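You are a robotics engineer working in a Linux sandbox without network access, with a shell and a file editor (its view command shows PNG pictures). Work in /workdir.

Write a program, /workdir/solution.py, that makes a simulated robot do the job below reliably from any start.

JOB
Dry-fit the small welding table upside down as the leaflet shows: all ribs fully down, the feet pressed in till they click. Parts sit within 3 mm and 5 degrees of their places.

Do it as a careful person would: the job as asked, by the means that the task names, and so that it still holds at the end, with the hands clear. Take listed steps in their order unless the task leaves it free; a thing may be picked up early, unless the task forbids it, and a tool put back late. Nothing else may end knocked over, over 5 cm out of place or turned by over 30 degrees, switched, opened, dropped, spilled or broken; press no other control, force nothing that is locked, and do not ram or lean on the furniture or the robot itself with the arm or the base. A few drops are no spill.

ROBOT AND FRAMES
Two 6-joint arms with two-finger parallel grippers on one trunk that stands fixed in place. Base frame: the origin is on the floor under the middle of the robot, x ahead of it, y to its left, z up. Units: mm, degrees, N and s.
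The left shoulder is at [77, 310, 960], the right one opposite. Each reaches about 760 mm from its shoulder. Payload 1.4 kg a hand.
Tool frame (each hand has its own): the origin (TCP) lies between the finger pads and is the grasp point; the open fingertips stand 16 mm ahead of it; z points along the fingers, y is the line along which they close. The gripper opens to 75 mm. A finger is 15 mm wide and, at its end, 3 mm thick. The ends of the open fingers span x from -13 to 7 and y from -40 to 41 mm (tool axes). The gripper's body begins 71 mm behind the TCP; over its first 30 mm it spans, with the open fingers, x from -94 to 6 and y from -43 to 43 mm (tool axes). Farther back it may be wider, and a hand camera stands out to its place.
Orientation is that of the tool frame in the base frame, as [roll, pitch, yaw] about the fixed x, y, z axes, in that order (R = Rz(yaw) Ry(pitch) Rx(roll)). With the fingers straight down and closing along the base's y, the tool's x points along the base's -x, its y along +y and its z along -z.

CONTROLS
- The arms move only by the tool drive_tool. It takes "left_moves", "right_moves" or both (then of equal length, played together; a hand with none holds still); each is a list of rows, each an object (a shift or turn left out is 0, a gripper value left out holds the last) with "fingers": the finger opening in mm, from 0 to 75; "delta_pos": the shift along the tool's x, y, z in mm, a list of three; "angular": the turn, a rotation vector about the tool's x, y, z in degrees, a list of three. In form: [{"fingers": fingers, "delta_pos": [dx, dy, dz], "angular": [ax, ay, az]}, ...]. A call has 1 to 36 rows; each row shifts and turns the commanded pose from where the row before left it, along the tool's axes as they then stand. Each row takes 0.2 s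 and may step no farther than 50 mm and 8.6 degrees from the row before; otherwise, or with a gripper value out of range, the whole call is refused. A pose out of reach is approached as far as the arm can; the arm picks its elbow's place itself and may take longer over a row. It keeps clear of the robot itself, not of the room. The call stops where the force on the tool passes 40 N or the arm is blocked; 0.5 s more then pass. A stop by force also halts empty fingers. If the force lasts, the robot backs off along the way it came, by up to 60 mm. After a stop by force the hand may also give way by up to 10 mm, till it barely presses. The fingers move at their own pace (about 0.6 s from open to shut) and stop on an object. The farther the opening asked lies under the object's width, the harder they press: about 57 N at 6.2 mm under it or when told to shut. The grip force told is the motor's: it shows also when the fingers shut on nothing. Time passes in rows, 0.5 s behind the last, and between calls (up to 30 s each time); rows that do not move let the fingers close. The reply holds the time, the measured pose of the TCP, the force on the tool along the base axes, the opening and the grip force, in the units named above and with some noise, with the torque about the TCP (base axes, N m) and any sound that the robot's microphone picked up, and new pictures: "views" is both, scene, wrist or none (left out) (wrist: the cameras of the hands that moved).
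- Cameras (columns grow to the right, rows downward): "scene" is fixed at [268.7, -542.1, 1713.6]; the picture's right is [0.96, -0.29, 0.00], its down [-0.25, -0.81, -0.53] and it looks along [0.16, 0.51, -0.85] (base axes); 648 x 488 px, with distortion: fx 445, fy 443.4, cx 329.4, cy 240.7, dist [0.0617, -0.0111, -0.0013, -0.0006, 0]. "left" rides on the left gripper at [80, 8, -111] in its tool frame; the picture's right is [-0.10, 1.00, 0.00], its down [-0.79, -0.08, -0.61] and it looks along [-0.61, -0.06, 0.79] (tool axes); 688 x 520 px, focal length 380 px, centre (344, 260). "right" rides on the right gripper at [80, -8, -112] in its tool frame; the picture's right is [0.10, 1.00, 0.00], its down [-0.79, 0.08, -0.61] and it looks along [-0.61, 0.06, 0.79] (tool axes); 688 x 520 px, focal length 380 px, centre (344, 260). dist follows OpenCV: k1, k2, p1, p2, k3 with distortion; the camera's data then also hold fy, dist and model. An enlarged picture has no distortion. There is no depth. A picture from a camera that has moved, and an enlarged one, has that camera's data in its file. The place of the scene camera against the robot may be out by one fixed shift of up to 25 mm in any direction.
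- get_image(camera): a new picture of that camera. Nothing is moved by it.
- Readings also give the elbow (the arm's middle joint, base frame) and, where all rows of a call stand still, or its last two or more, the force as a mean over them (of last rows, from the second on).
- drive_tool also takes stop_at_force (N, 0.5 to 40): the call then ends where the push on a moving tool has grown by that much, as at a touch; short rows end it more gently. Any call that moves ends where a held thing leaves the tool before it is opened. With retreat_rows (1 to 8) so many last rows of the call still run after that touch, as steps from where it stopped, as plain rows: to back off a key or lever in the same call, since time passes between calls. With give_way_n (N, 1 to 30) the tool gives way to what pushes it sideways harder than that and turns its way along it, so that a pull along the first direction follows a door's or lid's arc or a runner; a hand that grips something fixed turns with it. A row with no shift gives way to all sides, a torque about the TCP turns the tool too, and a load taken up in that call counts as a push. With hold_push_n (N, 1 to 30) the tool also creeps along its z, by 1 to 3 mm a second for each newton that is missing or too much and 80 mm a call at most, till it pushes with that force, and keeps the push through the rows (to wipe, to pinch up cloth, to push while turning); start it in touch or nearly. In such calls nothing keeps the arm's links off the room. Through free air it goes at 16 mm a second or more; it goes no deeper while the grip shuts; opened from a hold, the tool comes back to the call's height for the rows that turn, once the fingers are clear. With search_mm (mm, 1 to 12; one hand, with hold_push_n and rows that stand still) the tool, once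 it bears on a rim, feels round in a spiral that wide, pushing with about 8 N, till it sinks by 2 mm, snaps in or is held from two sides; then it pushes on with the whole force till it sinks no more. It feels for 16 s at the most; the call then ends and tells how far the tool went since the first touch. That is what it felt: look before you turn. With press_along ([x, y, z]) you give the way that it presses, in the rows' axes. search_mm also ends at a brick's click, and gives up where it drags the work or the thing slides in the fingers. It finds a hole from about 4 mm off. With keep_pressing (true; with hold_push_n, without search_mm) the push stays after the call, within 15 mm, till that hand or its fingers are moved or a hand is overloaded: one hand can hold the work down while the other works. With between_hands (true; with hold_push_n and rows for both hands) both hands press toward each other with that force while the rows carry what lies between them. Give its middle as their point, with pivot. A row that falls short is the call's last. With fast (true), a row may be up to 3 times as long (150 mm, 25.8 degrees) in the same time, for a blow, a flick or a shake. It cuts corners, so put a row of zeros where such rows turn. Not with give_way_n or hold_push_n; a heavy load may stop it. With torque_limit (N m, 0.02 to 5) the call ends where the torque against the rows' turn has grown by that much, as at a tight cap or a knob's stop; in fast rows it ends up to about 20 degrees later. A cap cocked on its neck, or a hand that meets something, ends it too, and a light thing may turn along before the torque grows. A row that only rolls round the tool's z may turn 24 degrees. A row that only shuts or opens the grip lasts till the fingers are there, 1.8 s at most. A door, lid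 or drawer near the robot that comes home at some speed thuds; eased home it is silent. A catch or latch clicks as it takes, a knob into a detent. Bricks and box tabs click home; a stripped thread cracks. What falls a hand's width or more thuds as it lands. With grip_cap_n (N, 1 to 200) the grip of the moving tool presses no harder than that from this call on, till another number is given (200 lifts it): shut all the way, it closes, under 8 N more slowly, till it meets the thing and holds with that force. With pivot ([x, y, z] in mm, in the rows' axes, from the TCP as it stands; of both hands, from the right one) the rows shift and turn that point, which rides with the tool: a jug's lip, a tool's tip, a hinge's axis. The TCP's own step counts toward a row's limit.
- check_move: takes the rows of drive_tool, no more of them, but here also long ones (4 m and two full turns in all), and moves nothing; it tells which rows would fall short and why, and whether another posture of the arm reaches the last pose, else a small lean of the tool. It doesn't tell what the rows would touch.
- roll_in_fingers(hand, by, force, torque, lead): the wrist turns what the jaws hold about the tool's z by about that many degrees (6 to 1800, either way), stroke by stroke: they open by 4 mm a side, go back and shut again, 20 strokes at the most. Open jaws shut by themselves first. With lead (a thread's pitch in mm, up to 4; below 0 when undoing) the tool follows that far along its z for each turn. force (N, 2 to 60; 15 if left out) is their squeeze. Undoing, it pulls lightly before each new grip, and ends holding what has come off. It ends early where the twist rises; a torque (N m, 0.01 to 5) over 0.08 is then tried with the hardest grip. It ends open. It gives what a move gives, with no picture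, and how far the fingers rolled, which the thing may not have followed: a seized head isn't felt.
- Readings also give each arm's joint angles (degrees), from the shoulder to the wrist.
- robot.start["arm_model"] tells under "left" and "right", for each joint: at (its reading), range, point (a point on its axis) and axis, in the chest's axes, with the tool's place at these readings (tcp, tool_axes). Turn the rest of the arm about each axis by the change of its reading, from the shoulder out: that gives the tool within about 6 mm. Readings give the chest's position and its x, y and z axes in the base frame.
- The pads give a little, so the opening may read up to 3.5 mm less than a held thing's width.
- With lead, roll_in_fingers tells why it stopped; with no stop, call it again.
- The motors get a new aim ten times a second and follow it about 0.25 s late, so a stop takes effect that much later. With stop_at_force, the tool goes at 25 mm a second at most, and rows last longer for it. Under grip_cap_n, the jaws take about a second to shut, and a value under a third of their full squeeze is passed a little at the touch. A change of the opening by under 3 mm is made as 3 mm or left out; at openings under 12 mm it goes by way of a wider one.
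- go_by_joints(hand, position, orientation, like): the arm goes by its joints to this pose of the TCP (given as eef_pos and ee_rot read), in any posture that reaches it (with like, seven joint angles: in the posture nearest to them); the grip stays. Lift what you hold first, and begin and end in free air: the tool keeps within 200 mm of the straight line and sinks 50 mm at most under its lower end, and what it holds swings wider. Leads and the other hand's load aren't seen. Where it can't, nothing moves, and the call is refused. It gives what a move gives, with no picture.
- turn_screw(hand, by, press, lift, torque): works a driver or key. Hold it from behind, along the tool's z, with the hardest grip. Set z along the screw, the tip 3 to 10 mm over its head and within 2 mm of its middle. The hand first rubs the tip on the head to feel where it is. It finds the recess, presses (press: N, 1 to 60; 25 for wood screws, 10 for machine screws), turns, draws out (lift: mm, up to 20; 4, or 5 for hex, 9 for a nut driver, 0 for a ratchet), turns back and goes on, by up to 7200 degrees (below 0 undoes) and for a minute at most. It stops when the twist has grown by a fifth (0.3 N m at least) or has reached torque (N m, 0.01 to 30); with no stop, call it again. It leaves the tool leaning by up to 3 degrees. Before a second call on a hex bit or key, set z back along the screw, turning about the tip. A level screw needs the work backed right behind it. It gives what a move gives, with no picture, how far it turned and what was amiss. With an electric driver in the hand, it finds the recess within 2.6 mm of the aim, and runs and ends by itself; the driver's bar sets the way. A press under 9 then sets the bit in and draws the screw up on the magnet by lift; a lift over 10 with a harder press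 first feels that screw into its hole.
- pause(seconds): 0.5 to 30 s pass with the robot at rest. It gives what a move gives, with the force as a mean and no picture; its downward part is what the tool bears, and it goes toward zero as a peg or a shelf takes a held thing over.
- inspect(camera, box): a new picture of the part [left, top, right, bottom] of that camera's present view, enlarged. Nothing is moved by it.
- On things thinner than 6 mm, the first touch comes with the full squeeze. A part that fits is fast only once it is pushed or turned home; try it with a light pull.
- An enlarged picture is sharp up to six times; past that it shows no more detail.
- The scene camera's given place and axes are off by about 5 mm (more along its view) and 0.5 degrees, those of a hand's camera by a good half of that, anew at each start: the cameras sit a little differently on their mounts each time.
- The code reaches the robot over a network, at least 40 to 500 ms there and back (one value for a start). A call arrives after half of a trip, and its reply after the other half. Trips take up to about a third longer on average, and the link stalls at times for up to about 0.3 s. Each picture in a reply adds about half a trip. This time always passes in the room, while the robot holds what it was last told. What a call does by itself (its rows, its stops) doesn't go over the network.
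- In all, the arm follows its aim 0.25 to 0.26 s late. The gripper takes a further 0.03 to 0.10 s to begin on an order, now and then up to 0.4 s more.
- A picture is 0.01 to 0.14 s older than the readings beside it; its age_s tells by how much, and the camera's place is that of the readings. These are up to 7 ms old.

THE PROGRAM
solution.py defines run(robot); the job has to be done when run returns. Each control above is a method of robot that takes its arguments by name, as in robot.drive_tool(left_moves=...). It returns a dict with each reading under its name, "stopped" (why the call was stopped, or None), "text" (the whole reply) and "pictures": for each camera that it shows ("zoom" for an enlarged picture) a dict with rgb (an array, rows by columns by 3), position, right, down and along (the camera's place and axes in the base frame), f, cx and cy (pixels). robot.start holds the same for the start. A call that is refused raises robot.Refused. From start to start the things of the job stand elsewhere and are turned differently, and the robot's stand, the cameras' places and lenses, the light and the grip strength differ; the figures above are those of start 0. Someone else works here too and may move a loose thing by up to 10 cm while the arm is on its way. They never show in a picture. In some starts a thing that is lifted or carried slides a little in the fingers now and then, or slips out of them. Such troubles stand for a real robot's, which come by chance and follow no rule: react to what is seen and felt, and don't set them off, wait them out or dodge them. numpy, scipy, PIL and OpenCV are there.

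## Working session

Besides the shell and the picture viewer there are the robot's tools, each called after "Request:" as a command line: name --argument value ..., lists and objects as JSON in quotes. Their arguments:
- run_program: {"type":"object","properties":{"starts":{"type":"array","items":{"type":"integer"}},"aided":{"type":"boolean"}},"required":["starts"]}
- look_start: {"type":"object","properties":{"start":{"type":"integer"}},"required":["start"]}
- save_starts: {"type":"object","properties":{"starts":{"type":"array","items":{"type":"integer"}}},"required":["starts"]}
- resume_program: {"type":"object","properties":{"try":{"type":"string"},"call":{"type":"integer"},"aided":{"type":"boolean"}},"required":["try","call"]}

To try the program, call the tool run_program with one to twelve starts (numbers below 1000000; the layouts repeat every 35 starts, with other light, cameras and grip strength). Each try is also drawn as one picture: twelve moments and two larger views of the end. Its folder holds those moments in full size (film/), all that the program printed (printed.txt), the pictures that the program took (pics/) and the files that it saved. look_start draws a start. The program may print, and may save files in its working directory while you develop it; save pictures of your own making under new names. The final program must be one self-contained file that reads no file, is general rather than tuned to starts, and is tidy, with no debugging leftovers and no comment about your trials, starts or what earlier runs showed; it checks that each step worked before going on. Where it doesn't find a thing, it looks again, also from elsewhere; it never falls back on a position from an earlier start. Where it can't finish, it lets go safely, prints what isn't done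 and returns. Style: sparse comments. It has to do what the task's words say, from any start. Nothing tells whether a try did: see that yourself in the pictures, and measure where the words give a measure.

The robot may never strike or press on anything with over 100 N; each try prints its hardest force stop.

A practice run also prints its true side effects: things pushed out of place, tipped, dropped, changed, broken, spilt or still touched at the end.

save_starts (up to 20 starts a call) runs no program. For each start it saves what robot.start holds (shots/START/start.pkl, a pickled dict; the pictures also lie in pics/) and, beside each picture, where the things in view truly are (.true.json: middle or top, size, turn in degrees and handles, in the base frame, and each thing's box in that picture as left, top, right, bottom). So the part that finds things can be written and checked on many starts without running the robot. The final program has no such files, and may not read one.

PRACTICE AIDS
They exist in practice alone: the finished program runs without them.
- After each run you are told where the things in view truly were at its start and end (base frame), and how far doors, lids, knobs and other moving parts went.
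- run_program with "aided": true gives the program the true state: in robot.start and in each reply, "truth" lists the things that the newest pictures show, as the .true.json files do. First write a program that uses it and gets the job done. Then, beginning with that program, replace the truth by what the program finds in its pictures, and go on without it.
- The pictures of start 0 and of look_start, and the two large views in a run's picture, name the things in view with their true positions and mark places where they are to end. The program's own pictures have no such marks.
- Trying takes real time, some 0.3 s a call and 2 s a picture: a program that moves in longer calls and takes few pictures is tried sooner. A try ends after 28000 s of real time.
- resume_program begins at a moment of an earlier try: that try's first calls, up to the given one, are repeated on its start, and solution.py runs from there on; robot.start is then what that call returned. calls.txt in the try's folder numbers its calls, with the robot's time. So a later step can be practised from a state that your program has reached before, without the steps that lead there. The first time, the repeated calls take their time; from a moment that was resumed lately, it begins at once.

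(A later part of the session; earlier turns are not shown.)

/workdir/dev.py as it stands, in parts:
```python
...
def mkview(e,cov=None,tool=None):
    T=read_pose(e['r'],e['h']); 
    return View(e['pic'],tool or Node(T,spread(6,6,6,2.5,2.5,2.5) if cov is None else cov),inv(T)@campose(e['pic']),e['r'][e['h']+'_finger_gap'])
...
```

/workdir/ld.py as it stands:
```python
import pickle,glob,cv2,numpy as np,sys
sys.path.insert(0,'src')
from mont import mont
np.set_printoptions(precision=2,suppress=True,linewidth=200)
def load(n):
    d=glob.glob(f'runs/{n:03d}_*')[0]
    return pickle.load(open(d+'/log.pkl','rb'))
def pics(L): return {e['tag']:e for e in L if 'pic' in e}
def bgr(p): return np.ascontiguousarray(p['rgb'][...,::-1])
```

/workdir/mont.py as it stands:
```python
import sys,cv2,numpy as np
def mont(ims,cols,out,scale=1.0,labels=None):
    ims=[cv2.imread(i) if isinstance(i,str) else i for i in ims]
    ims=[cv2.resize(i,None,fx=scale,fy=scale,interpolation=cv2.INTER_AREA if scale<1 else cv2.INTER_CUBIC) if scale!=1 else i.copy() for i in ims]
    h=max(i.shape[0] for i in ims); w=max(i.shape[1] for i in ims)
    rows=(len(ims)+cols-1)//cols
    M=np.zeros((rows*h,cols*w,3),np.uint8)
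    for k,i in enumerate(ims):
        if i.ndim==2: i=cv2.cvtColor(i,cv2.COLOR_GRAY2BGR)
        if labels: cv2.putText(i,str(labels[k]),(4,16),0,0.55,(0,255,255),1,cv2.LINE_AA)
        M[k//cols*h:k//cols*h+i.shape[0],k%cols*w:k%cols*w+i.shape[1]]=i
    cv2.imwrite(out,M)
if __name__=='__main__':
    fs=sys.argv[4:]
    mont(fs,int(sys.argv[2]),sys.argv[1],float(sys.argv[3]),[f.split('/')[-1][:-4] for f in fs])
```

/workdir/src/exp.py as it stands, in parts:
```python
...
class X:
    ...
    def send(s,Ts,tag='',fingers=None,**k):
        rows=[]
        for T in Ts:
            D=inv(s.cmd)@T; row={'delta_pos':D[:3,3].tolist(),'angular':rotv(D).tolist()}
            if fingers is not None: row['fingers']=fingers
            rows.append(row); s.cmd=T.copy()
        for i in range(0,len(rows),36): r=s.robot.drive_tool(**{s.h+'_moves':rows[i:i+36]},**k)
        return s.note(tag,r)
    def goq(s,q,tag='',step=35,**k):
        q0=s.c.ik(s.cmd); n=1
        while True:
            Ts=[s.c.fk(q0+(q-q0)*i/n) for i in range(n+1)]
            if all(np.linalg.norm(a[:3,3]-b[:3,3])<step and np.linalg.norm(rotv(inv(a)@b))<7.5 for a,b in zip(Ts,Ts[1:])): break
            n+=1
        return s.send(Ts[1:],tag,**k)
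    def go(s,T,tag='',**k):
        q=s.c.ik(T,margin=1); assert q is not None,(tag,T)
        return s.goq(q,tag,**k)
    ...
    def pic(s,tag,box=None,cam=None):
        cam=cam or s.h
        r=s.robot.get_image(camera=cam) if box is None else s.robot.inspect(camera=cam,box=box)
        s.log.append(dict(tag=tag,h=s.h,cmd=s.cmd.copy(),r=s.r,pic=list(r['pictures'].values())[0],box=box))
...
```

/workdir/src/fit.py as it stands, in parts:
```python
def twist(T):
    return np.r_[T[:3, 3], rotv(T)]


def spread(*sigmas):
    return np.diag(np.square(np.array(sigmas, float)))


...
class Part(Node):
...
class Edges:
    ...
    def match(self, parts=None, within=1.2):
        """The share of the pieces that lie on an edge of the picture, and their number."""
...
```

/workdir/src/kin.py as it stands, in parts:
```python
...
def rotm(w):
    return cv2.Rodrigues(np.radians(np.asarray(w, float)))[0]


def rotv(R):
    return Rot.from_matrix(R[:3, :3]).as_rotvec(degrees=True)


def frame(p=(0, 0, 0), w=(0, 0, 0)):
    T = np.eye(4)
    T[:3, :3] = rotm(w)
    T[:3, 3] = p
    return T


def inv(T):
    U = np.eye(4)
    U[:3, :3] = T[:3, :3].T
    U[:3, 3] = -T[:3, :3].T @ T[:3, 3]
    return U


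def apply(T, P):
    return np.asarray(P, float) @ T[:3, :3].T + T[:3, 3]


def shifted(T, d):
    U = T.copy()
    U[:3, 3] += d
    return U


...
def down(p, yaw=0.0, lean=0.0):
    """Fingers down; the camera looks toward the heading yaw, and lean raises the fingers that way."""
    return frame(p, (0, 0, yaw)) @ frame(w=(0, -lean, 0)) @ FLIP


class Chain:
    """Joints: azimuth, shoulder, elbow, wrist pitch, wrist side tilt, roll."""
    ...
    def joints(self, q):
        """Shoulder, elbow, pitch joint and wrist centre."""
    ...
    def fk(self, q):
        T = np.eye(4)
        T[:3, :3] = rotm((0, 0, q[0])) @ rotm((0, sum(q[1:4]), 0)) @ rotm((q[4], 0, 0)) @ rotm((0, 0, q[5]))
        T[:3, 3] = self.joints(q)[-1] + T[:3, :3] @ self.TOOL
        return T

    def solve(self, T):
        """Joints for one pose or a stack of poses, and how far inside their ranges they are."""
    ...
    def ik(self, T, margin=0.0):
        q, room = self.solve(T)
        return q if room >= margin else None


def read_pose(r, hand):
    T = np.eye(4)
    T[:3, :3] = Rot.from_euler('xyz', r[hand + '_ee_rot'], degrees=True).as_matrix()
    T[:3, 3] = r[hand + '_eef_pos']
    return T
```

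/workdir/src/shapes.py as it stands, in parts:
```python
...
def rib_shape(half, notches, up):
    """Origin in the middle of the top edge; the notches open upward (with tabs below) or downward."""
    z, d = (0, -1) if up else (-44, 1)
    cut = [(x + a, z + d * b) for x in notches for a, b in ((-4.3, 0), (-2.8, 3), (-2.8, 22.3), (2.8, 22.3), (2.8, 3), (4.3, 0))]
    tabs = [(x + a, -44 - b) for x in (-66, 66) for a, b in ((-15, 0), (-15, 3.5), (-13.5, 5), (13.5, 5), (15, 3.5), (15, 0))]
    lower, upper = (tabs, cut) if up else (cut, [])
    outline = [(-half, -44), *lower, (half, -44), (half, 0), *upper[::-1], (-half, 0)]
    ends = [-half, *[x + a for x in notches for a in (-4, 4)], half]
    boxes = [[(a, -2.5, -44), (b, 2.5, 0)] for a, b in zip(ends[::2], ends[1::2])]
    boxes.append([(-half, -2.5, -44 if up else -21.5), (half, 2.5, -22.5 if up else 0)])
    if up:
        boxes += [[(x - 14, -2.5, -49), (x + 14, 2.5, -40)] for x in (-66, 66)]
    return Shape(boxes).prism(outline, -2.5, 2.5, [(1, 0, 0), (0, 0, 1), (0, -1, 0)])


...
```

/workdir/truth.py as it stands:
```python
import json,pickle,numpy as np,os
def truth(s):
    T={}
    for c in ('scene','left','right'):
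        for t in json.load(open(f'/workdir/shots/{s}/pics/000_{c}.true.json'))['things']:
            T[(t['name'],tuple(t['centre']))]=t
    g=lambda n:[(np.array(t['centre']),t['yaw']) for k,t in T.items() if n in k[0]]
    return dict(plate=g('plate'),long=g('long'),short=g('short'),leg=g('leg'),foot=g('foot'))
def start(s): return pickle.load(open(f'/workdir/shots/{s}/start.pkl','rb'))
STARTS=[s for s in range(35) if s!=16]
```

View /workdir/v/m.png

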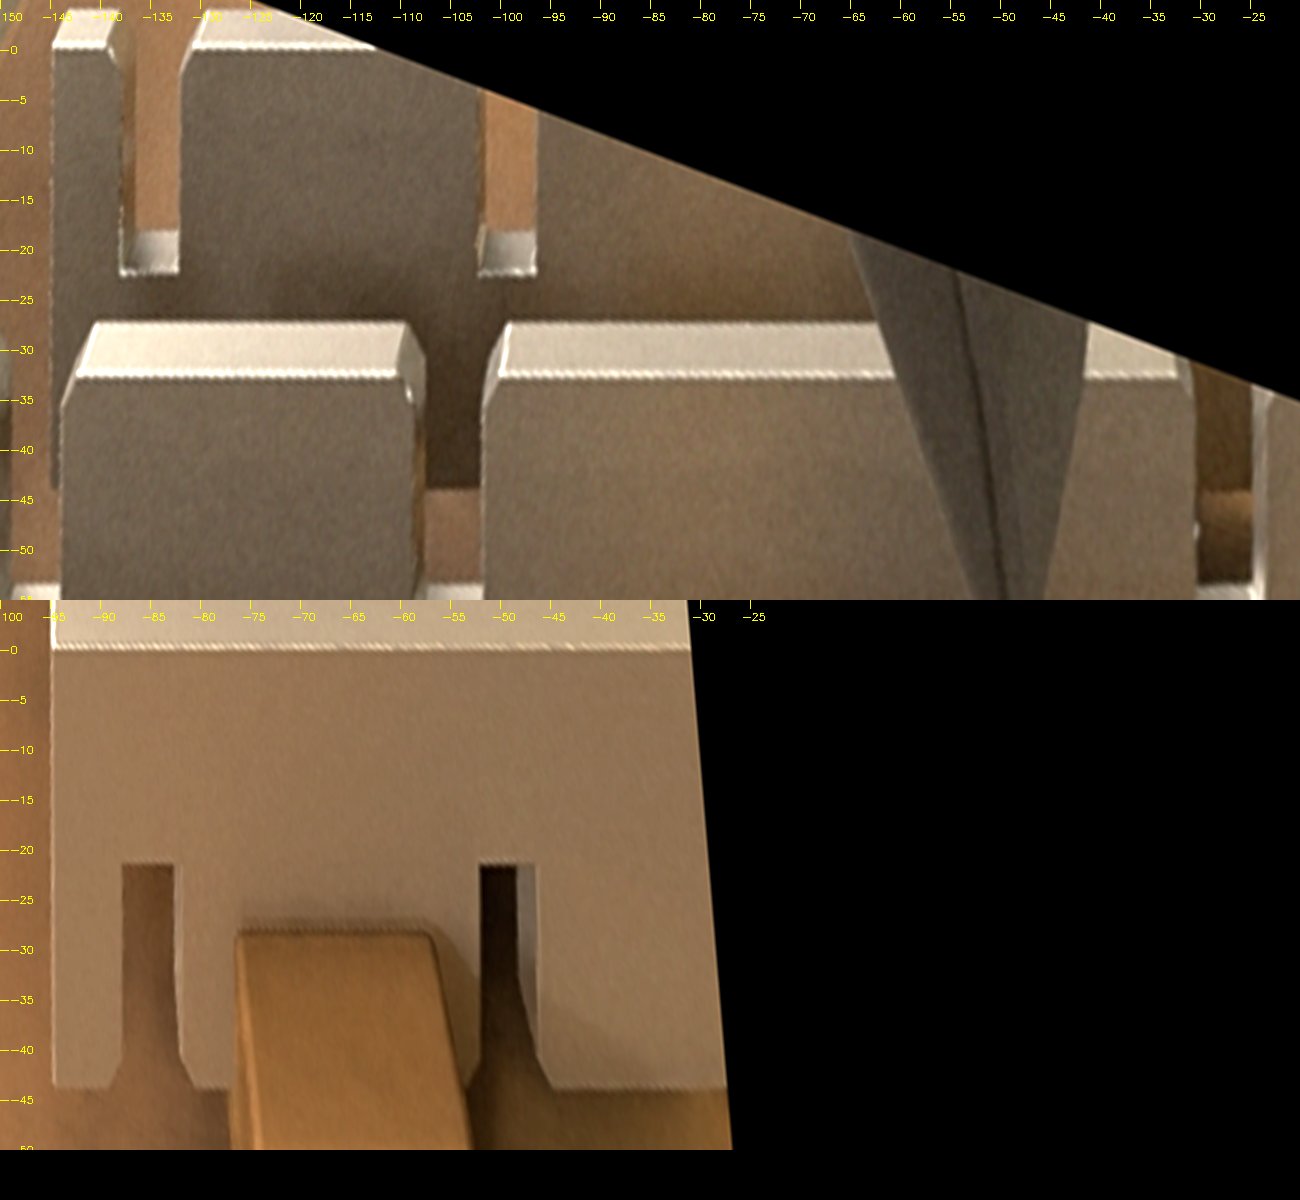

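```bash
cd /workdir; sed -i 's/^LONG_Y = .*/LONG_Y = (-85.0, -49.25, 49.25, 85.0)/; s/^CROSS_X = .*/CROSS_X = (-135.0, -99.25, -33.0, 33.0, 99.25, 135.0)/; s/(-2.8, 22.3), (2.8, 22.3)/(-2.8, 22.4), (2.8, 22.4)/; s/(-13.5, 5), (13.5, 5)/(-13.5, 5.4), (13.5, 5.4)/' src/shapes.py
cat > e3.py <<'E'
def run(robot):
    log=[]; A={h:X(robot,h,log) for h in ('left','right')}
    pl=[t for t in robot.start['truth'] if 'plate' in t['name']][0]; pc=np.array(pl['centre'])
    log.append(dict(tag='plate',pl=pl)); rng=np.random.default_rng(1)
    try:
        for h,s in (('left',1),('right',-1)): A[h].go(down([300,s*400,980],0,15))
        for h,s in (('left',1),('right',-1)):
            a=A[h]; n=0
            while n<22:
                yaw=-s*40+rng.uniform(-100,100); lean=rng.uniform(-15,45); z=rng.uniform(900,990)
                T=down([0,0,z],yaw,lean); cam=apply(T,[80,0,-111]); d=T[:3,:3]@[-.42,0,.9]; hit=cam+d*(746-cam[2])/d[2]
                T[:2,3]+=pc[:2]-hit[:2]+rng.uniform(-40,40,2)
                if a.c.ik(T,4) is None or T[0,3]<250 or T[0,3]>580 or s*T[1,3]<-80: continue
                a.go(T); a.pic('cal'); n+=1
            for rep,(T0,up,steps) in enumerate([(down([430,0,880],-s*45,20),12,3),(down([440,s*50,880],-s*90,15),16,4)]):
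                a.go(T0)
                for i in range(14):
                    T=shifted(T0,rng.uniform(-2,2,3)); q=a.c.ik(T); dq=a.c.ik(shifted(T,[0,0,up]))-q
                    dq[[0,4,5]]=[1.0,1.5,1.5]; dq[1:4]=np.sign(dq[1:4])*np.maximum(np.abs(dq[1:4]),[2.5,2,2])
                    a.send([a.c.fk(q+dq*k) for k in (.8,1.2,1.2,*np.linspace(1,0,steps+1))],f'rep{rep}')
                    if i<6: a.pic(f'reppic{rep}')
            q=a.c.ik(a.cmd)
            for i in range(6):
                a.goq(q+(-1)**i*np.array([2,2,2,3,3,3])); a.goq(q); a.pic('lash')
            a.go(down([300,s*400,980],0,15))
    finally:
        pickle.dump(log,open('log.pkl','wb'))
E
cat src/kin.py src/exp.py e3.py > solution.py
```

```text
(no output)
```

Request:
run_program --starts '[9,25,31]' --aided true

```text
start 9: the program ran to its end; ended at 270 s after 212 calls; force stops 0; side effects: none; picture: runs/011_start9/film.png
truly, at the start (base frame, mm): slotted table plate middle [442.0, -16.0, 743.0], turned -85.0 degrees; long tabbed rib middle [408.0, 301.0, 773.0], turned 8.0 degrees; long tabbed rib middle [413.0, 266.0, 773.0], turned 8.0 degrees; long tabbed rib middle [418.0, 230.0, 773.0], turned 8.0 degrees; long tabbed rib middle [423.0, 194.0, 773.0], turned 8.0 degrees; short cross rib middle [460.0, -210.0, 770.0], turned 0.0 degrees; short cross rib middle [460.0, -246.0, 770.0], turned 0.0 degrees; short cross rib middle [460.0, -282.0, 770.0], turned 0.0 degrees; short cross rib middle [460.0, -318.0, 770.0], turned 0.0 degrees; short cross rib middle [460.0, -354.0, 770.0], turned 0.0 degrees; short cross rib middle [460.0, -390.0, 770.0], turned 0.0 degrees; square tube leg middle [564.0, 388.0, 800.0], turned 43.0 degrees; square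 tube leg middle [214.0, 291.0, 800.0], turned -109.0 degrees; square tube leg middle [390.0, 481.0, 800.0], turned 64.0 degrees; square tube leg middle [257.0, 435.0, 800.0], turned 138.0 degrees; push-in foot middle [302.0, -408.0, 752.0], turned 12.0 degrees
truly, at the end (base frame, mm): slotted table plate middle [442.0, -16.0, 743.0], turned -85.0 degrees; long tabbed rib middle [408.0, 301.0, 773.0], turned 8.0 degrees; long tabbed rib middle [413.0, 266.0, 773.0], turned 8.0 degrees; long tabbed rib middle [418.0, 230.0, 773.0], turned 8.0 degrees; long tabbed rib middle [423.0, 194.0, 773.0], turned 8.0 degrees; short cross rib middle [460.0, -210.0, 770.0], turned 0.0 degrees; short cross rib middle [460.0, -246.0, 770.0], turned 0.0 degrees; short cross rib middle [460.0, -282.0, 770.0], turned 0.0 degrees; short cross rib middle [460.0, -318.0, 770.0], turned 0.0 degrees; short cross rib middle [460.0, -354.0, 770.0], turned 0.0 degrees; short cross rib middle [460.0, -390.0, 770.0], turned 0.0 degrees; square tube leg middle [564.0, 388.0, 800.0], turned 43.0 degrees; square tube leg middle [214.0, 291.0, 800.0], turned -109.0 degrees; square tube leg middle [257.0, 435.0, 800.0], turned 138.0 degrees; push-in foot middle [302.0, -408.0, 752.0], turned 12.0 degrees; push-in foot middle [261.0, -49.0, 752.0], turned -115.0 degrees

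start 25: the program ran to its end; ended at 262 s after 212 calls; force stops 0; side effects: none; picture: runs/011_start25/film.png
truly, at the start (base frame, mm): slotted table plate middle [396.0, 1.0, 743.0], turned -10.0 degrees; long tabbed rib middle [437.0, 278.0, 773.0], turned -6.0 degrees; long tabbed rib middle [434.0, 242.0, 773.0], turned -6.0 degrees; long tabbed rib middle [430.0, 207.0, 773.0], turned -6.0 degrees; long tabbed rib middle [426.0, 171.0, 773.0], turned -6.0 degrees; short cross rib middle [488.0, -256.0, 770.0], turned -6.0 degrees; short cross rib middle [484.0, -292.0, 770.0], turned -6.0 degrees; short cross rib middle [481.0, -328.0, 770.0], turned -6.0 degrees; short cross rib middle [477.0, -364.0, 770.0], turned -6.0 degrees; short cross rib middle [474.0, -400.0, 770.0], turned -6.0 degrees; short cross rib middle [470.0, -436.0, 770.0], turned -6.0 degrees; square tube leg middle [336.0, 386.0, 800.0], turned 89.0 degrees; square tube leg middle [252.0, 397.0, 800.0], turned 62.0 degrees; square tube leg middle [436.0, 402.0, 800.0], turned -97.0 degrees; square tube leg middle [230.0, 310.0, 800.0], turned 15.0 degrees; push-in foot middle [284.0, -533.0, 752.0], turned -20.0 degrees
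truly, at the end (base frame, mm): slotted table plate middle [396.0, 1.0, 743.0], turned -10.0 degrees; long tabbed rib middle [437.0, 278.0, 773.0], turned -6.0 degrees; long tabbed rib middle [434.0, 242.0, 773.0], turned -6.0 degrees; long tabbed rib middle [430.0, 207.0, 773.0], turned -6.0 degrees; long tabbed rib middle [426.0, 171.0, 773.0], turned -6.0 degrees; short cross rib middle [488.0, -256.0, 770.0], turned -6.0 degrees; short cross rib middle [484.0, -292.0, 770.0], turned -6.0 degrees; short cross rib middle [481.0, -328.0, 770.0], turned -6.0 degrees; short cross rib middle [477.0, -364.0, 770.0], turned -6.0 degrees; short cross rib middle [474.0, -400.0, 770.0], turned -6.0 degrees; short cross rib middle [470.0, -436.0, 770.0], turned -6.0 degrees; square tube leg middle [336.0, 386.0, 800.0], turned 89.0 degrees; square tube leg middle [252.0, 397.0, 800.0], turned 62.0 degrees; square tube leg middle [436.0, 402.0, 800.0], turned -97.0 degrees; square tube leg middle [230.0, 310.0, 800.0], turned 15.0 degrees; push-in foot middle [284.0, -533.0, 752.0], turned -20.0 degrees

start 31: the program ran to its end; ended at 309 s after 212 calls; force stops 0; side effects: none; picture: runs/011_start31/film.png
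truly, at the start (base frame, mm): slotted table plate middle [455.0, 9.0, 743.0], turned -179.0 degrees; long tabbed rib middle [390.0, 292.0, 773.0], turned 0.0 degrees; long tabbed rib middle [389.0, 256.0, 773.0], turned 0.0 degrees; long tabbed rib middle [389.0, 220.0, 773.0], turned 0.0 degrees; long tabbed rib middle [389.0, 184.0, 773.0], turned 0.0 degrees; short cross rib middle [538.0, -208.0, 770.0], turned -10.0 degrees; short cross rib middle [532.0, -243.0, 770.0], turned -10.0 degrees; short cross rib middle [526.0, -279.0, 770.0], turned -10.0 degrees; short cross rib middle [519.0, -314.0, 770.0], turned -10.0 degrees; short cross rib middle [513.0, -350.0, 770.0], turned -10.0 degrees; short cross rib middle [507.0, -385.0, 770.0], turned -10.0 degrees; square tube leg middle [461.0, 390.0, 800.0], turned 176.0 degrees; square tube leg middle [292.0, 555.0, 800.0], turned -73.0 degrees; square tube leg middle [603.0, 237.0, 800.0], turned 118.0 degrees; square tube leg middle [391.0, 491.0, 800.0], turned 71.0 degrees; push-in foot middle [380.0, -274.0, 752.0], turned 106.0 degrees
truly, at the end (base frame, mm): slotted table plate middle [455.0, 9.0, 743.0], turned -179.0 degrees; long tabbed rib middle [390.0, 292.0, 773.0], turned 0.0 degrees; long tabbed rib middle [389.0, 256.0, 773.0], turned 0.0 degrees; long tabbed rib middle [389.0, 220.0, 773.0], turned 0.0 degrees; long tabbed rib middle [389.0, 184.0, 773.0], turned 0.0 degrees; short cross rib middle [538.0, -208.0, 770.0], turned -10.0 degrees; short cross rib middle [532.0, -243.0, 770.0], turned -10.0 degrees; short cross rib middle [526.0, -279.0, 770.0], turned -10.0 degrees; short cross rib middle [519.0, -314.0, 770.0], turned -10.0 degrees; short cross rib middle [513.0,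 -350.0, 770.0], turned -10.0 degrees; short cross rib middle [507.0, -385.0, 770.0], turned -10.0 degrees; square tube leg middle [461.0, 390.0, 800.0], turned 176.0 degrees; square tube leg middle [292.0, 555.0, 800.0], turned -73.0 degrees; square tube leg middle [603.0, 237.0, 800.0], turned 118.0 degrees; square tube leg middle [391.0, 491.0, 800.0], turned 71.0 degrees; push-in foot middle [380.0, -274.0, 752.0], turned 106.0 degrees
```

```bash
cd /workdir; ls runs | tail -3; ls -la --time-style=full-iso runs/01[123]*/log.pkl; df -h /workdir | tail -1
```

```text
011_start25
011_start31
011_start9
-rw-r--r-- 1 agent agent 86482767 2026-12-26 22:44:19.223468284 +0000 runs/011_start25/log.pkl
-rw-r--r-- 1 agent agent 86482974 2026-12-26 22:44:26.951468566 +0000 runs/011_start31/log.pkl
-rw-r--r-- 1 agent agent 86482826 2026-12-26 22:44:22.187468392 +0000 runs/011_start9/log.pkl
/dev/vda        252G  2.0G   80G   3% /
```

```bash
cd /workdir; cat >> ld.py <<'E'
def load(n,s=None):
    d=glob.glob(f'/workdir/runs/{n:03d}_*' if s is None else f'/workdir/runs/{n:03d}_start{s}')[0]
    return pickle.load(open(d+'/log.pkl','rb'))
E
cat > t7.py <<'E'
from dev import *
out={}
for s in (9,25,31):
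    L=load(11,s); p=L[0]['pl']; pl=Part('plate',frame([*p['centre'][:2],746],[0,0,p['yaw']])); d=start(s)
    for h in ('left','right'):
        c=Chain(d,h); D=[]
        for e in L[1:]:
            if e['h']==h and 'pic' in e:
                v=mkview(e,spread(8,8,8,3,3,3)); S=fit([v],[pl],[v.tool]); D.append(dict(tag=e['tag'],read=v.tool.T0,true=v.tool.T,post=v.tool.post,m=S[0].match(),cmd=e['cmd'],q=c.solve(v.tool.T0)[0]))
        out[s,h]=D
        E=np.array([np.r_[x['true'][:3,3]-x['read'][:3,3],rotv(inv(x['read'])@x['true'])] for x in D if x['tag']=='cal' and x['m'][0]>.8])
        print(s,h,'n',len(E),'mean',E.mean(0),'sd',E.std(0))
        for rep in '01':
            R=[e for e in L[1:] if e['h']==h and e['tag']=='rep'+rep]
            E=np.array([np.r_[read_pose(e['r'],h)[:3,3]-e['cmd'][:3,3],rotv(read_pose(e['r'],h)@inv(e['cmd']))] for e in R]); Q=np.array([c.ik(read_pose(e['r'],h))-c.ik(e['cmd']) for e in R])
            V=np.array([np.r_[x['true'][:3,3]-x['read'][:3,3],rotv(inv(x['read'])@x['true'])] for x in D if x['tag']=='reppic'+rep])
            print('  rep',E.mean(0),'sd',E.std(0),'q',Q.mean(0),'vis sd',V.std(0))
        V=np.array([c.solve(x['true'])[0]-x['q'] for x in D if x['tag']=='lash']); print('  lash',V[::2].mean(0)-V[1::2].mean(0))
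pickle.dump(out,open('cal.pkl','wb'))
E
python3 t7.py
```

```text
9 left n 21 mean [ 1.02  4.85 -1.26 -1.09  0.14  3.34] sd [3.91 1.6  1.13 0.37 0.72 0.17]
  rep [ 1.54 -1.5   6.77 -0.8  -0.41 -0.17] sd [0.34 0.73 0.77 0.07 0.14 0.09] q [ 0.12 -0.57 -0.47  0.22  0.44  0.14] vis sd [0.19 0.15 0.08 0.03 0.01 0.01]
  rep [-0.16 -1.41  5.14 -0.74 -0.34 -0.07] sd [0.96 0.55 0.99 0.23 0.19 0.13] q [ 0.   -0.76  0.14 -0.06  0.44  0.01] vis sd [0.13 0.18 0.21 0.03 0.02 0.03]
  lash [0.26 0.2  0.07 0.05 0.03 0.06]
9 right n 22 mean [-1.23 -0.48 -5.91  0.39  1.02 -3.04] sd [2.18 1.26 1.41 1.31 0.99 0.42]
  rep [ 0.5   1.22  6.43  0.36 -0.74 -0.36] sd [0.75 0.54 0.76 0.11 0.09 0.08] q [ 0.16 -0.79 -0.03  0.    0.36  0.42] vis sd [0.09 0.12 0.19 0.01 0.02 0.01]
  rep [ 1.41  0.17  5.9   0.17 -0.7  -0.21] sd [0.46 0.68 1.34 0.12 0.16 0.09] q [ 0.01 -0.62 -0.27  0.17  0.27  0.19] vis sd [0.17 0.1  0.26 0.03 0.01 0.01]
  lash [0.3  0.14 0.07 0.11 0.12 0.08]
25 left n 22 mean [ 0.8  -0.03 -6.73 -0.11  0.72  1.2 ] sd [3.23 1.91 2.06 1.02 0.37 0.3 ]
  rep [ 1.04  0.12  7.54 -0.56 -0.53 -0.23] sd [0.53 0.64 1.01 0.11 0.14 0.1 ] q [ 0.14 -0.89 -0.12  0.26  0.22  0.31] vis sd [0.21 0.27 0.34 0.02 0.06 0.07]
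  rep [ 0.29 -0.58  6.96 -0.55 -0.55 -0.14] sd [0.77 0.41 0.75 0.14 0.13 0.13] q [ 0.02 -0.91 -0.02  0.2   0.18  0.13] vis sd [0.12 0.27 0.24 0.03 0.01 0.07]
  lash [ 0.26  0.02  0.19 -0.03  0.11  0.04]
25 right n 22 mean [-1.54  7.37 -3.82  0.18 -1.19  2.5 ] sd [2.08 2.18 2.17 1.65 0.6  0.45]
  rep [-0.43  1.77  6.22  0.31 -0.54 -0.21] sd [0.54 0.67 0.75 0.22 0.15 0.07] q [ 0.25 -0.69 -0.17  0.23  0.25  0.4 ] vis sd [2.85 0.94 1.28 0.7  0.05 0.13]
  rep [ 0.3   1.28  5.22  0.24 -0.57 -0.27] sd [0.8  0.61 0.88 0.07 0.14 0.14] q [ 0.16 -0.63 -0.1   0.03  0.18  0.41] vis sd [0.08 0.12 0.16 0.02 0.01 0.01]
  lash [0.27 0.12 0.03 0.04 0.05 0.07]
31 left n 22 mean [ 0.54  3.96 -4.   -0.88  1.49  0.29] sd [2.83 1.78 0.97 1.91 1.16 0.7 ]
  rep [ 0.54 -0.99  7.94 -0.74 -0.45 -0.11] sd [0.98 0.67 1.15 0.14 0.1  0.1 ] q [ 0.06 -0.88 -0.22  0.29  0.34  0.05] vis sd [0.11 0.12 0.08 0.01 0.01 0.01]
  rep [-0.26 -1.01  7.28 -0.66 -0.57 -0.09] sd [0.43 0.92 0.89 0.17 0.14 0.1 ] q [-0.03 -1.07  0.18  0.06  0.24  0.01] vis sd [0.09 0.15 0.14 0.01 0.02 0.01]
  lash [ 0.34  0.11 -0.01  0.08  0.11  0.07]
31 right n 22 mean [-0.1   4.47 -3.34  1.   -0.37  2.19] sd [3.34 1.4  0.84 0.53 1.17 0.23]
  rep [-0.55  1.57  5.55  0.15 -0.55 -0.18] sd [0.69 0.65 0.99 0.14 0.17 0.12] q [ 0.29 -0.62 -0.16  0.24  0.37  0.35] vis sd [0.06 0.07 0.05 0.01 0.01 0.  ]
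  rep [ 0.22  1.14  5.52  0.11 -0.64 -0.14] sd [0.92 0.91 0.91 0.1  0.14 0.14] q [ 0.2  -0.64 -0.14  0.12  0.31  0.31] vis sd [0.16 0.15 0.04 0.01 0.02 0.01]
  lash [ 0.23  0.18 -0.03  0.04  0.06  0.09]
```

```bash
cd /workdir; cat > t8.py <<'E'
from dev import *
from scipy.optimize import least_squares
out=pickle.load(open('cal.pkl','rb'))
def torque(c,q):
    J=c.joints(q); T=c.fk(q); az=np.radians(q[0]); u=np.array([np.cos(az),np.sin(az),0])
    com=apply(T,[-44,0,-110]); ms=[(1.2,(J[0]+J[1])/2),(1.0,(J[1]+J[2])/2),(0.6,J[2]),(1.0,com)]
    t=[sum(m*9.81*((p-J[k])@u)/1000 for m,p in ms[i:]) for k,i in ((0,0),(1,1),(2,3))]
    R=rotm((0,0,q[0]))@rotm((0,sum(q[1:4]),0)); t5=np.cross(com-J[3],[0,0,-9.81])@R[:,0]/1000
    return np.array([0,*t,t5,0])
for (s,h),D in out.items():
    c=Chain(start(s),h); D=[x for x in D if x['tag']=='cal' and x['m'][0]>.8]
    tq=[torque(c,x['q']) for x in D]
    for name,sig in (('off',[3]*6+[1e-3]*6+[1e-3]*6+[1e-3]*6),('+tool',[3]*6+[2,2,2,.4,.4,.4]+[1e-3]*6+[1e-3]*6),('+sag',[3]*6+[2,2,2,.4,.4,.4]+[.3,.3,.3,1,1,1]+[1e-3]*6),('+base',[3]*6+[2,2,2,.4,.4,.4]+[.3,.3,.3,1,1,1]+[3,3,3,.5,.5,.5])):
        sig=np.array(sig)
        def res(p,raw=False):
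            R=[]
            for x,t in zip(D,tq):
                B=frame(c.base)@frame(p[18:21],p[21:24])@frame(-c.base)
                T=B@c.fk(x['q']+p[:6]+p[12:18]*t)@frame(p[6:9],p[9:12]); r=twist(inv(T)@x['true'])
                R.append(r if raw else np.linalg.solve(np.linalg.cholesky(x['post']+spread(.7,.7,.7,.1,.1,.1)),r))
            return np.array(R) if raw else np.r_[np.ravel(R),p/sig]
        o=least_squares(res,np.zeros(24),x_scale=sig,max_nfev=8)
        if name in('off','+sag','+base'): print(s,h,name,'rms',res(o.x,True).std(0),'off',o.x[:6].round(1),*([] if name=='off' else ['tool',o.x[6:12].round(1),'sag',o.x[13:17]]),*([o.x[18:].round(1)] if name=='+base' else []))
E
python3 t8.py | sed 's/  */ /g'
```

```text
9 left off rms [2.56 2.02 0.55 0.22 0.15 0.11] off [-0. -0.1 0.4 0. -1.1 3.4]
9 left +sag rms [0.62 0.79 0.79 0.15 0.11 0.09] off [-0.4 0.8 -0.3 0.2 -0.9 3. ] tool [ 3.1 2.9 -2.5 -0.6 -0.3 -0. ] sag [-0.02 -0.01 0.07 0.48]
9 left +base rms [0.41 0.58 0.46 0.13 0.08 0.08] off [-0. 0.2 0.9 0. -0.7 3.3] tool [ 4.2 3.5 -2.4 -0.4 -0.3 -0. ] sag [ 0.01 -0.06 0.06 0.96] [ 1.3 -4. -0.1 0.1 -0.4 -0. ]
9 right off rms [1.61 1.54 2.17 0.12 0.15 0.11] off [ 0.7 1.1 -0.3 0.7 1.2 -2.5]
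9 right +sag rms [0.75 1.12 1.3 0.14 0.17 0.1 ] off [ 0.3 1.4 -3. 1.2 1.3 -2.7] tool [-0.7 4.2 2.7 -0.1 -0. -0.2] sag [-0.05 0.43 0.07 -0.58]
9 right +base rms [0.48 0.54 0.57 0.09 0.07 0.1 ] off [ 0.6 0.2 0.6 1.2 0.9 -2.3] tool [ 0.4 4.8 1.2 -0.2 -0. -0.2] sag [ 0.01 -0.05 0.3 0.24] [ 6.8 0.8 -3.1 -0.2 -0.6 0. ]
25 left off rms [1.44 1.78 2.11 0.16 0.2 0.21] off [ 0.1 1.4 -0.5 0.4 -0. 1.3]
25 left +sag rms [1.18 0.93 1.78 0.15 0.19 0.22] off [ 0.3 0.5 -2.5 0. -0. 1.5] tool [-3.6 -2.8 1. -0. 0.1 0.1] sag [ 0.03 0.54 0.81 -0.45]
25 left +base rms [0.63 0.55 0.34 0.1 0.08 0.13] off [0.4 0.7 0.3 0.1 1.1 1.4] tool [-3.1 -3.4 0.6 0.2 0.1 0.1] sag [0.01 0.1 0.73 0.56] [ 3.6 0.1 -1.5 0.8 -1.3 0. ]
25 right off rms [1.42 3.09 2.15 0.23 0.11 0.18] off [ 0.6 -1. 2.3 -3.3 0. 3.2]
25 right +sag rms [1.23 1.67 1.19 0.32 0.19 0.15] off [ 0.7 -3.6 1.7 -3.1 0. 3.3] tool [-2.9 0.2 3.4 0.2 -0.2 0.1] sag [0.21 0.19 0.58 1.18]
25 right +base rms [0.73 0.55 0.38 0.1 0.08 0.12] off [-0. -0. 0.6 -2.3 -0.7 2.7] tool [-4. 0. 3. 0.1 -0. 0. ] sag [ 0.03 -0.05 0.38 0.86] [-8.4 -1.7 -1.8 -0.3 -0.9 -0. ]
31 left off rms [1.69 1.27 1.87 0.07 0.09 0.11] off [ 0. 1.9 -1.9 2.6 -1.2 0.2]
31 left +sag rms [0.92 1.18 1.14 0.14 0.15 0.1 ] off [ 0.1 2.1 -2.1 2.3 -1.2 0.3] tool [-2.6 -1.2 0.5 0. 0.1 0. ] sag [-0.07 0.16 0.03 -0.17]
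31 left +base rms [0.51 0.62 0.31 0.08 0.07 0.11] off [-0.2 0.3 0.3 2.1 -1. -0. ] tool [-0.4 -1.5 0.9 0.1 -0.1 0. ] sag [ 0.01 -0.01 0.25 0.64] [ 7.6 -2.1 -0.3 0.2 -0.3 -0. ]
31 right off rms [1.42 1.54 1.08 0.08 0.07 0.11] off [ 0.9 0. 0.7 -1.4 1.6 3. ]
31 right +sag rms [0.56 0.47 0.63 0.07 0.07 0.1 ] off [ 0.5 -0.9 0.8 -1.2 1.5 2.8] tool [-1.9 3.3 3.1 0.1 -0.1 -0.1] sag [0.04 0.03 0.17 0.02]
31 right +base rms [0.48 0.43 0.31 0.06 0.06 0.09] off [ 0.5 -0.5 1.3 -1.1 1.3 2.8] tool [-2.2 3.3 2.8 -0. -0. -0.1] sag [ 0.03 -0.1 0.17 -0.04] [-0.3 -0.7 -0.6 -0.2 -0.3 0. ]
```

```bash
cd /workdir
cat > t9.py <<'E'
from dev import *
L=load(8); c=Chain(start(5),'left')
A=[];B=[]
for e in L:
    if e['tag'] in('press','drag') and 'pic' not in e:
        q=c.ik(read_pose(e['r'],'left')); qc=c.solve(e['cmd'])[0]; T=c.fk(q)
        J=np.array([np.r_[(c.fk(q+d)[:3,3]-T[:3,3])/1000,np.radians(rotv(c.fk(q+d)@inv(T)))]/np.radians(.01) for d in np.eye(6)*.01])
        tau=J@np.r_[e['r']['left_ft_force'],e['r']['left_wrist_torque']]; A.append(np.radians(q-qc)); B.append(tau)
A=np.array(A);B=np.array(B)
for j in range(6): print(j,np.polyfit(A[6:,j],B[6:,j],1),np.degrees(np.ptp(A[6:,j])))
E
python3 t9.py
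cat > e4.py <<'E'
SURVEY=[(330,130,-35,12),(400,200,-100,10),(190,60,-10,0),(300,-20,35,12),(430,250,0,28),(450,480,-60,15),(320,330,0,15),(300,300,75,5),(200,520,-10,10),(150,330,0,0)]
def run(robot):
    log=[]; A={h:X(robot,h,log) for h in ('left','right')}
    try:
        for h,s in (('left',1),('right',-1)): A[h].go(down([280,s*400,980],0,10)); A[h].pic('open')
        for h,s in (('left',1),('right',-1)):
            a=A[h]
            for x,y,yaw,lean in SURVEY:
                T=down([0,0,980],s*yaw,lean); T[:2,3]=np.array([x,s*y])-apply(T,[80,0,-111])[:2]
                while a.c.ik(T,3) is None: T[:2,3]+=(a.c.base[:2]+[200,0]-T[:2,3])*.02
                a.go(T,fingers=0); a.pic('sv')
            a.go(down([280,s*400,980],0,10))
    finally:
        pickle.dump(log,open('log.pkl','wb'))
E
cat src/kin.py src/exp.py e4.py > solution.py
python3 - <<'E'
from dev import *
exec(open('e4.py').read()); c=Chain(start(5),'left')
for x,y,yaw,lean in SURVEY:
    T=down([0,0,980],yaw,lean); T[:2,3]=np.array([x,y])-apply(T,[80,0,-111])[:2]; n=0
    while c.ik(T,3) is None and n<100: T[:2,3]+=(c.base[:2]+[200,0]-T[:2,3])*.02; n+=1
    print(n,T[:3,3],c.ik(T))
E
```

```text
0 [61.6   0.15] 2.380083175730711
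1 [74.6  -0.78] 4.522377914589214
2 [61.57 -0.06] 2.3934886725444073
3 [10.38 -0.1 ] 14.994283743999926
4 [11.14  0.07] 5.687021534548681
5 [8.06 0.  ] 2.3802428817975096
0 [413.    71.88 980.  ] [-32.91  33.29  60.48  74.23   0.43   2.04]
0 [382.97 103.43 980.  ] [-33.33  23.99  74.26  77.76   9.17  66.35]
0 [268.78  46.11 980.  ] [-46.05  20.24  80.6   79.15  -0.   -36.05]
0 [383.    38.12 980.  ] [-37.92  33.45  59.89  83.08 -11.46 -72.57]
0 [552.75 250.   980.  ] [-6.29 35.19 60.06 56.9  -2.95 -5.56]
3 [488.71 383.01 980.  ] [11.03 38.69 51.34 84.99 14.17 70.41]
0 [426. 330. 980.] [ 4.69 16.63 84.69 63.73  1.21  4.53]
0 [323.13 386.32 980.  ] [ 22.95   3.86  99.85  73.2   -3.94 -51.94]
0 [296.57 502.97 980.  ] [38.64  8.78 94.03 70.55  7.49 48.2 ]
0 [230. 330. 980.] [  7.98 -12.28 115.46  76.82  -0.     7.98]
```

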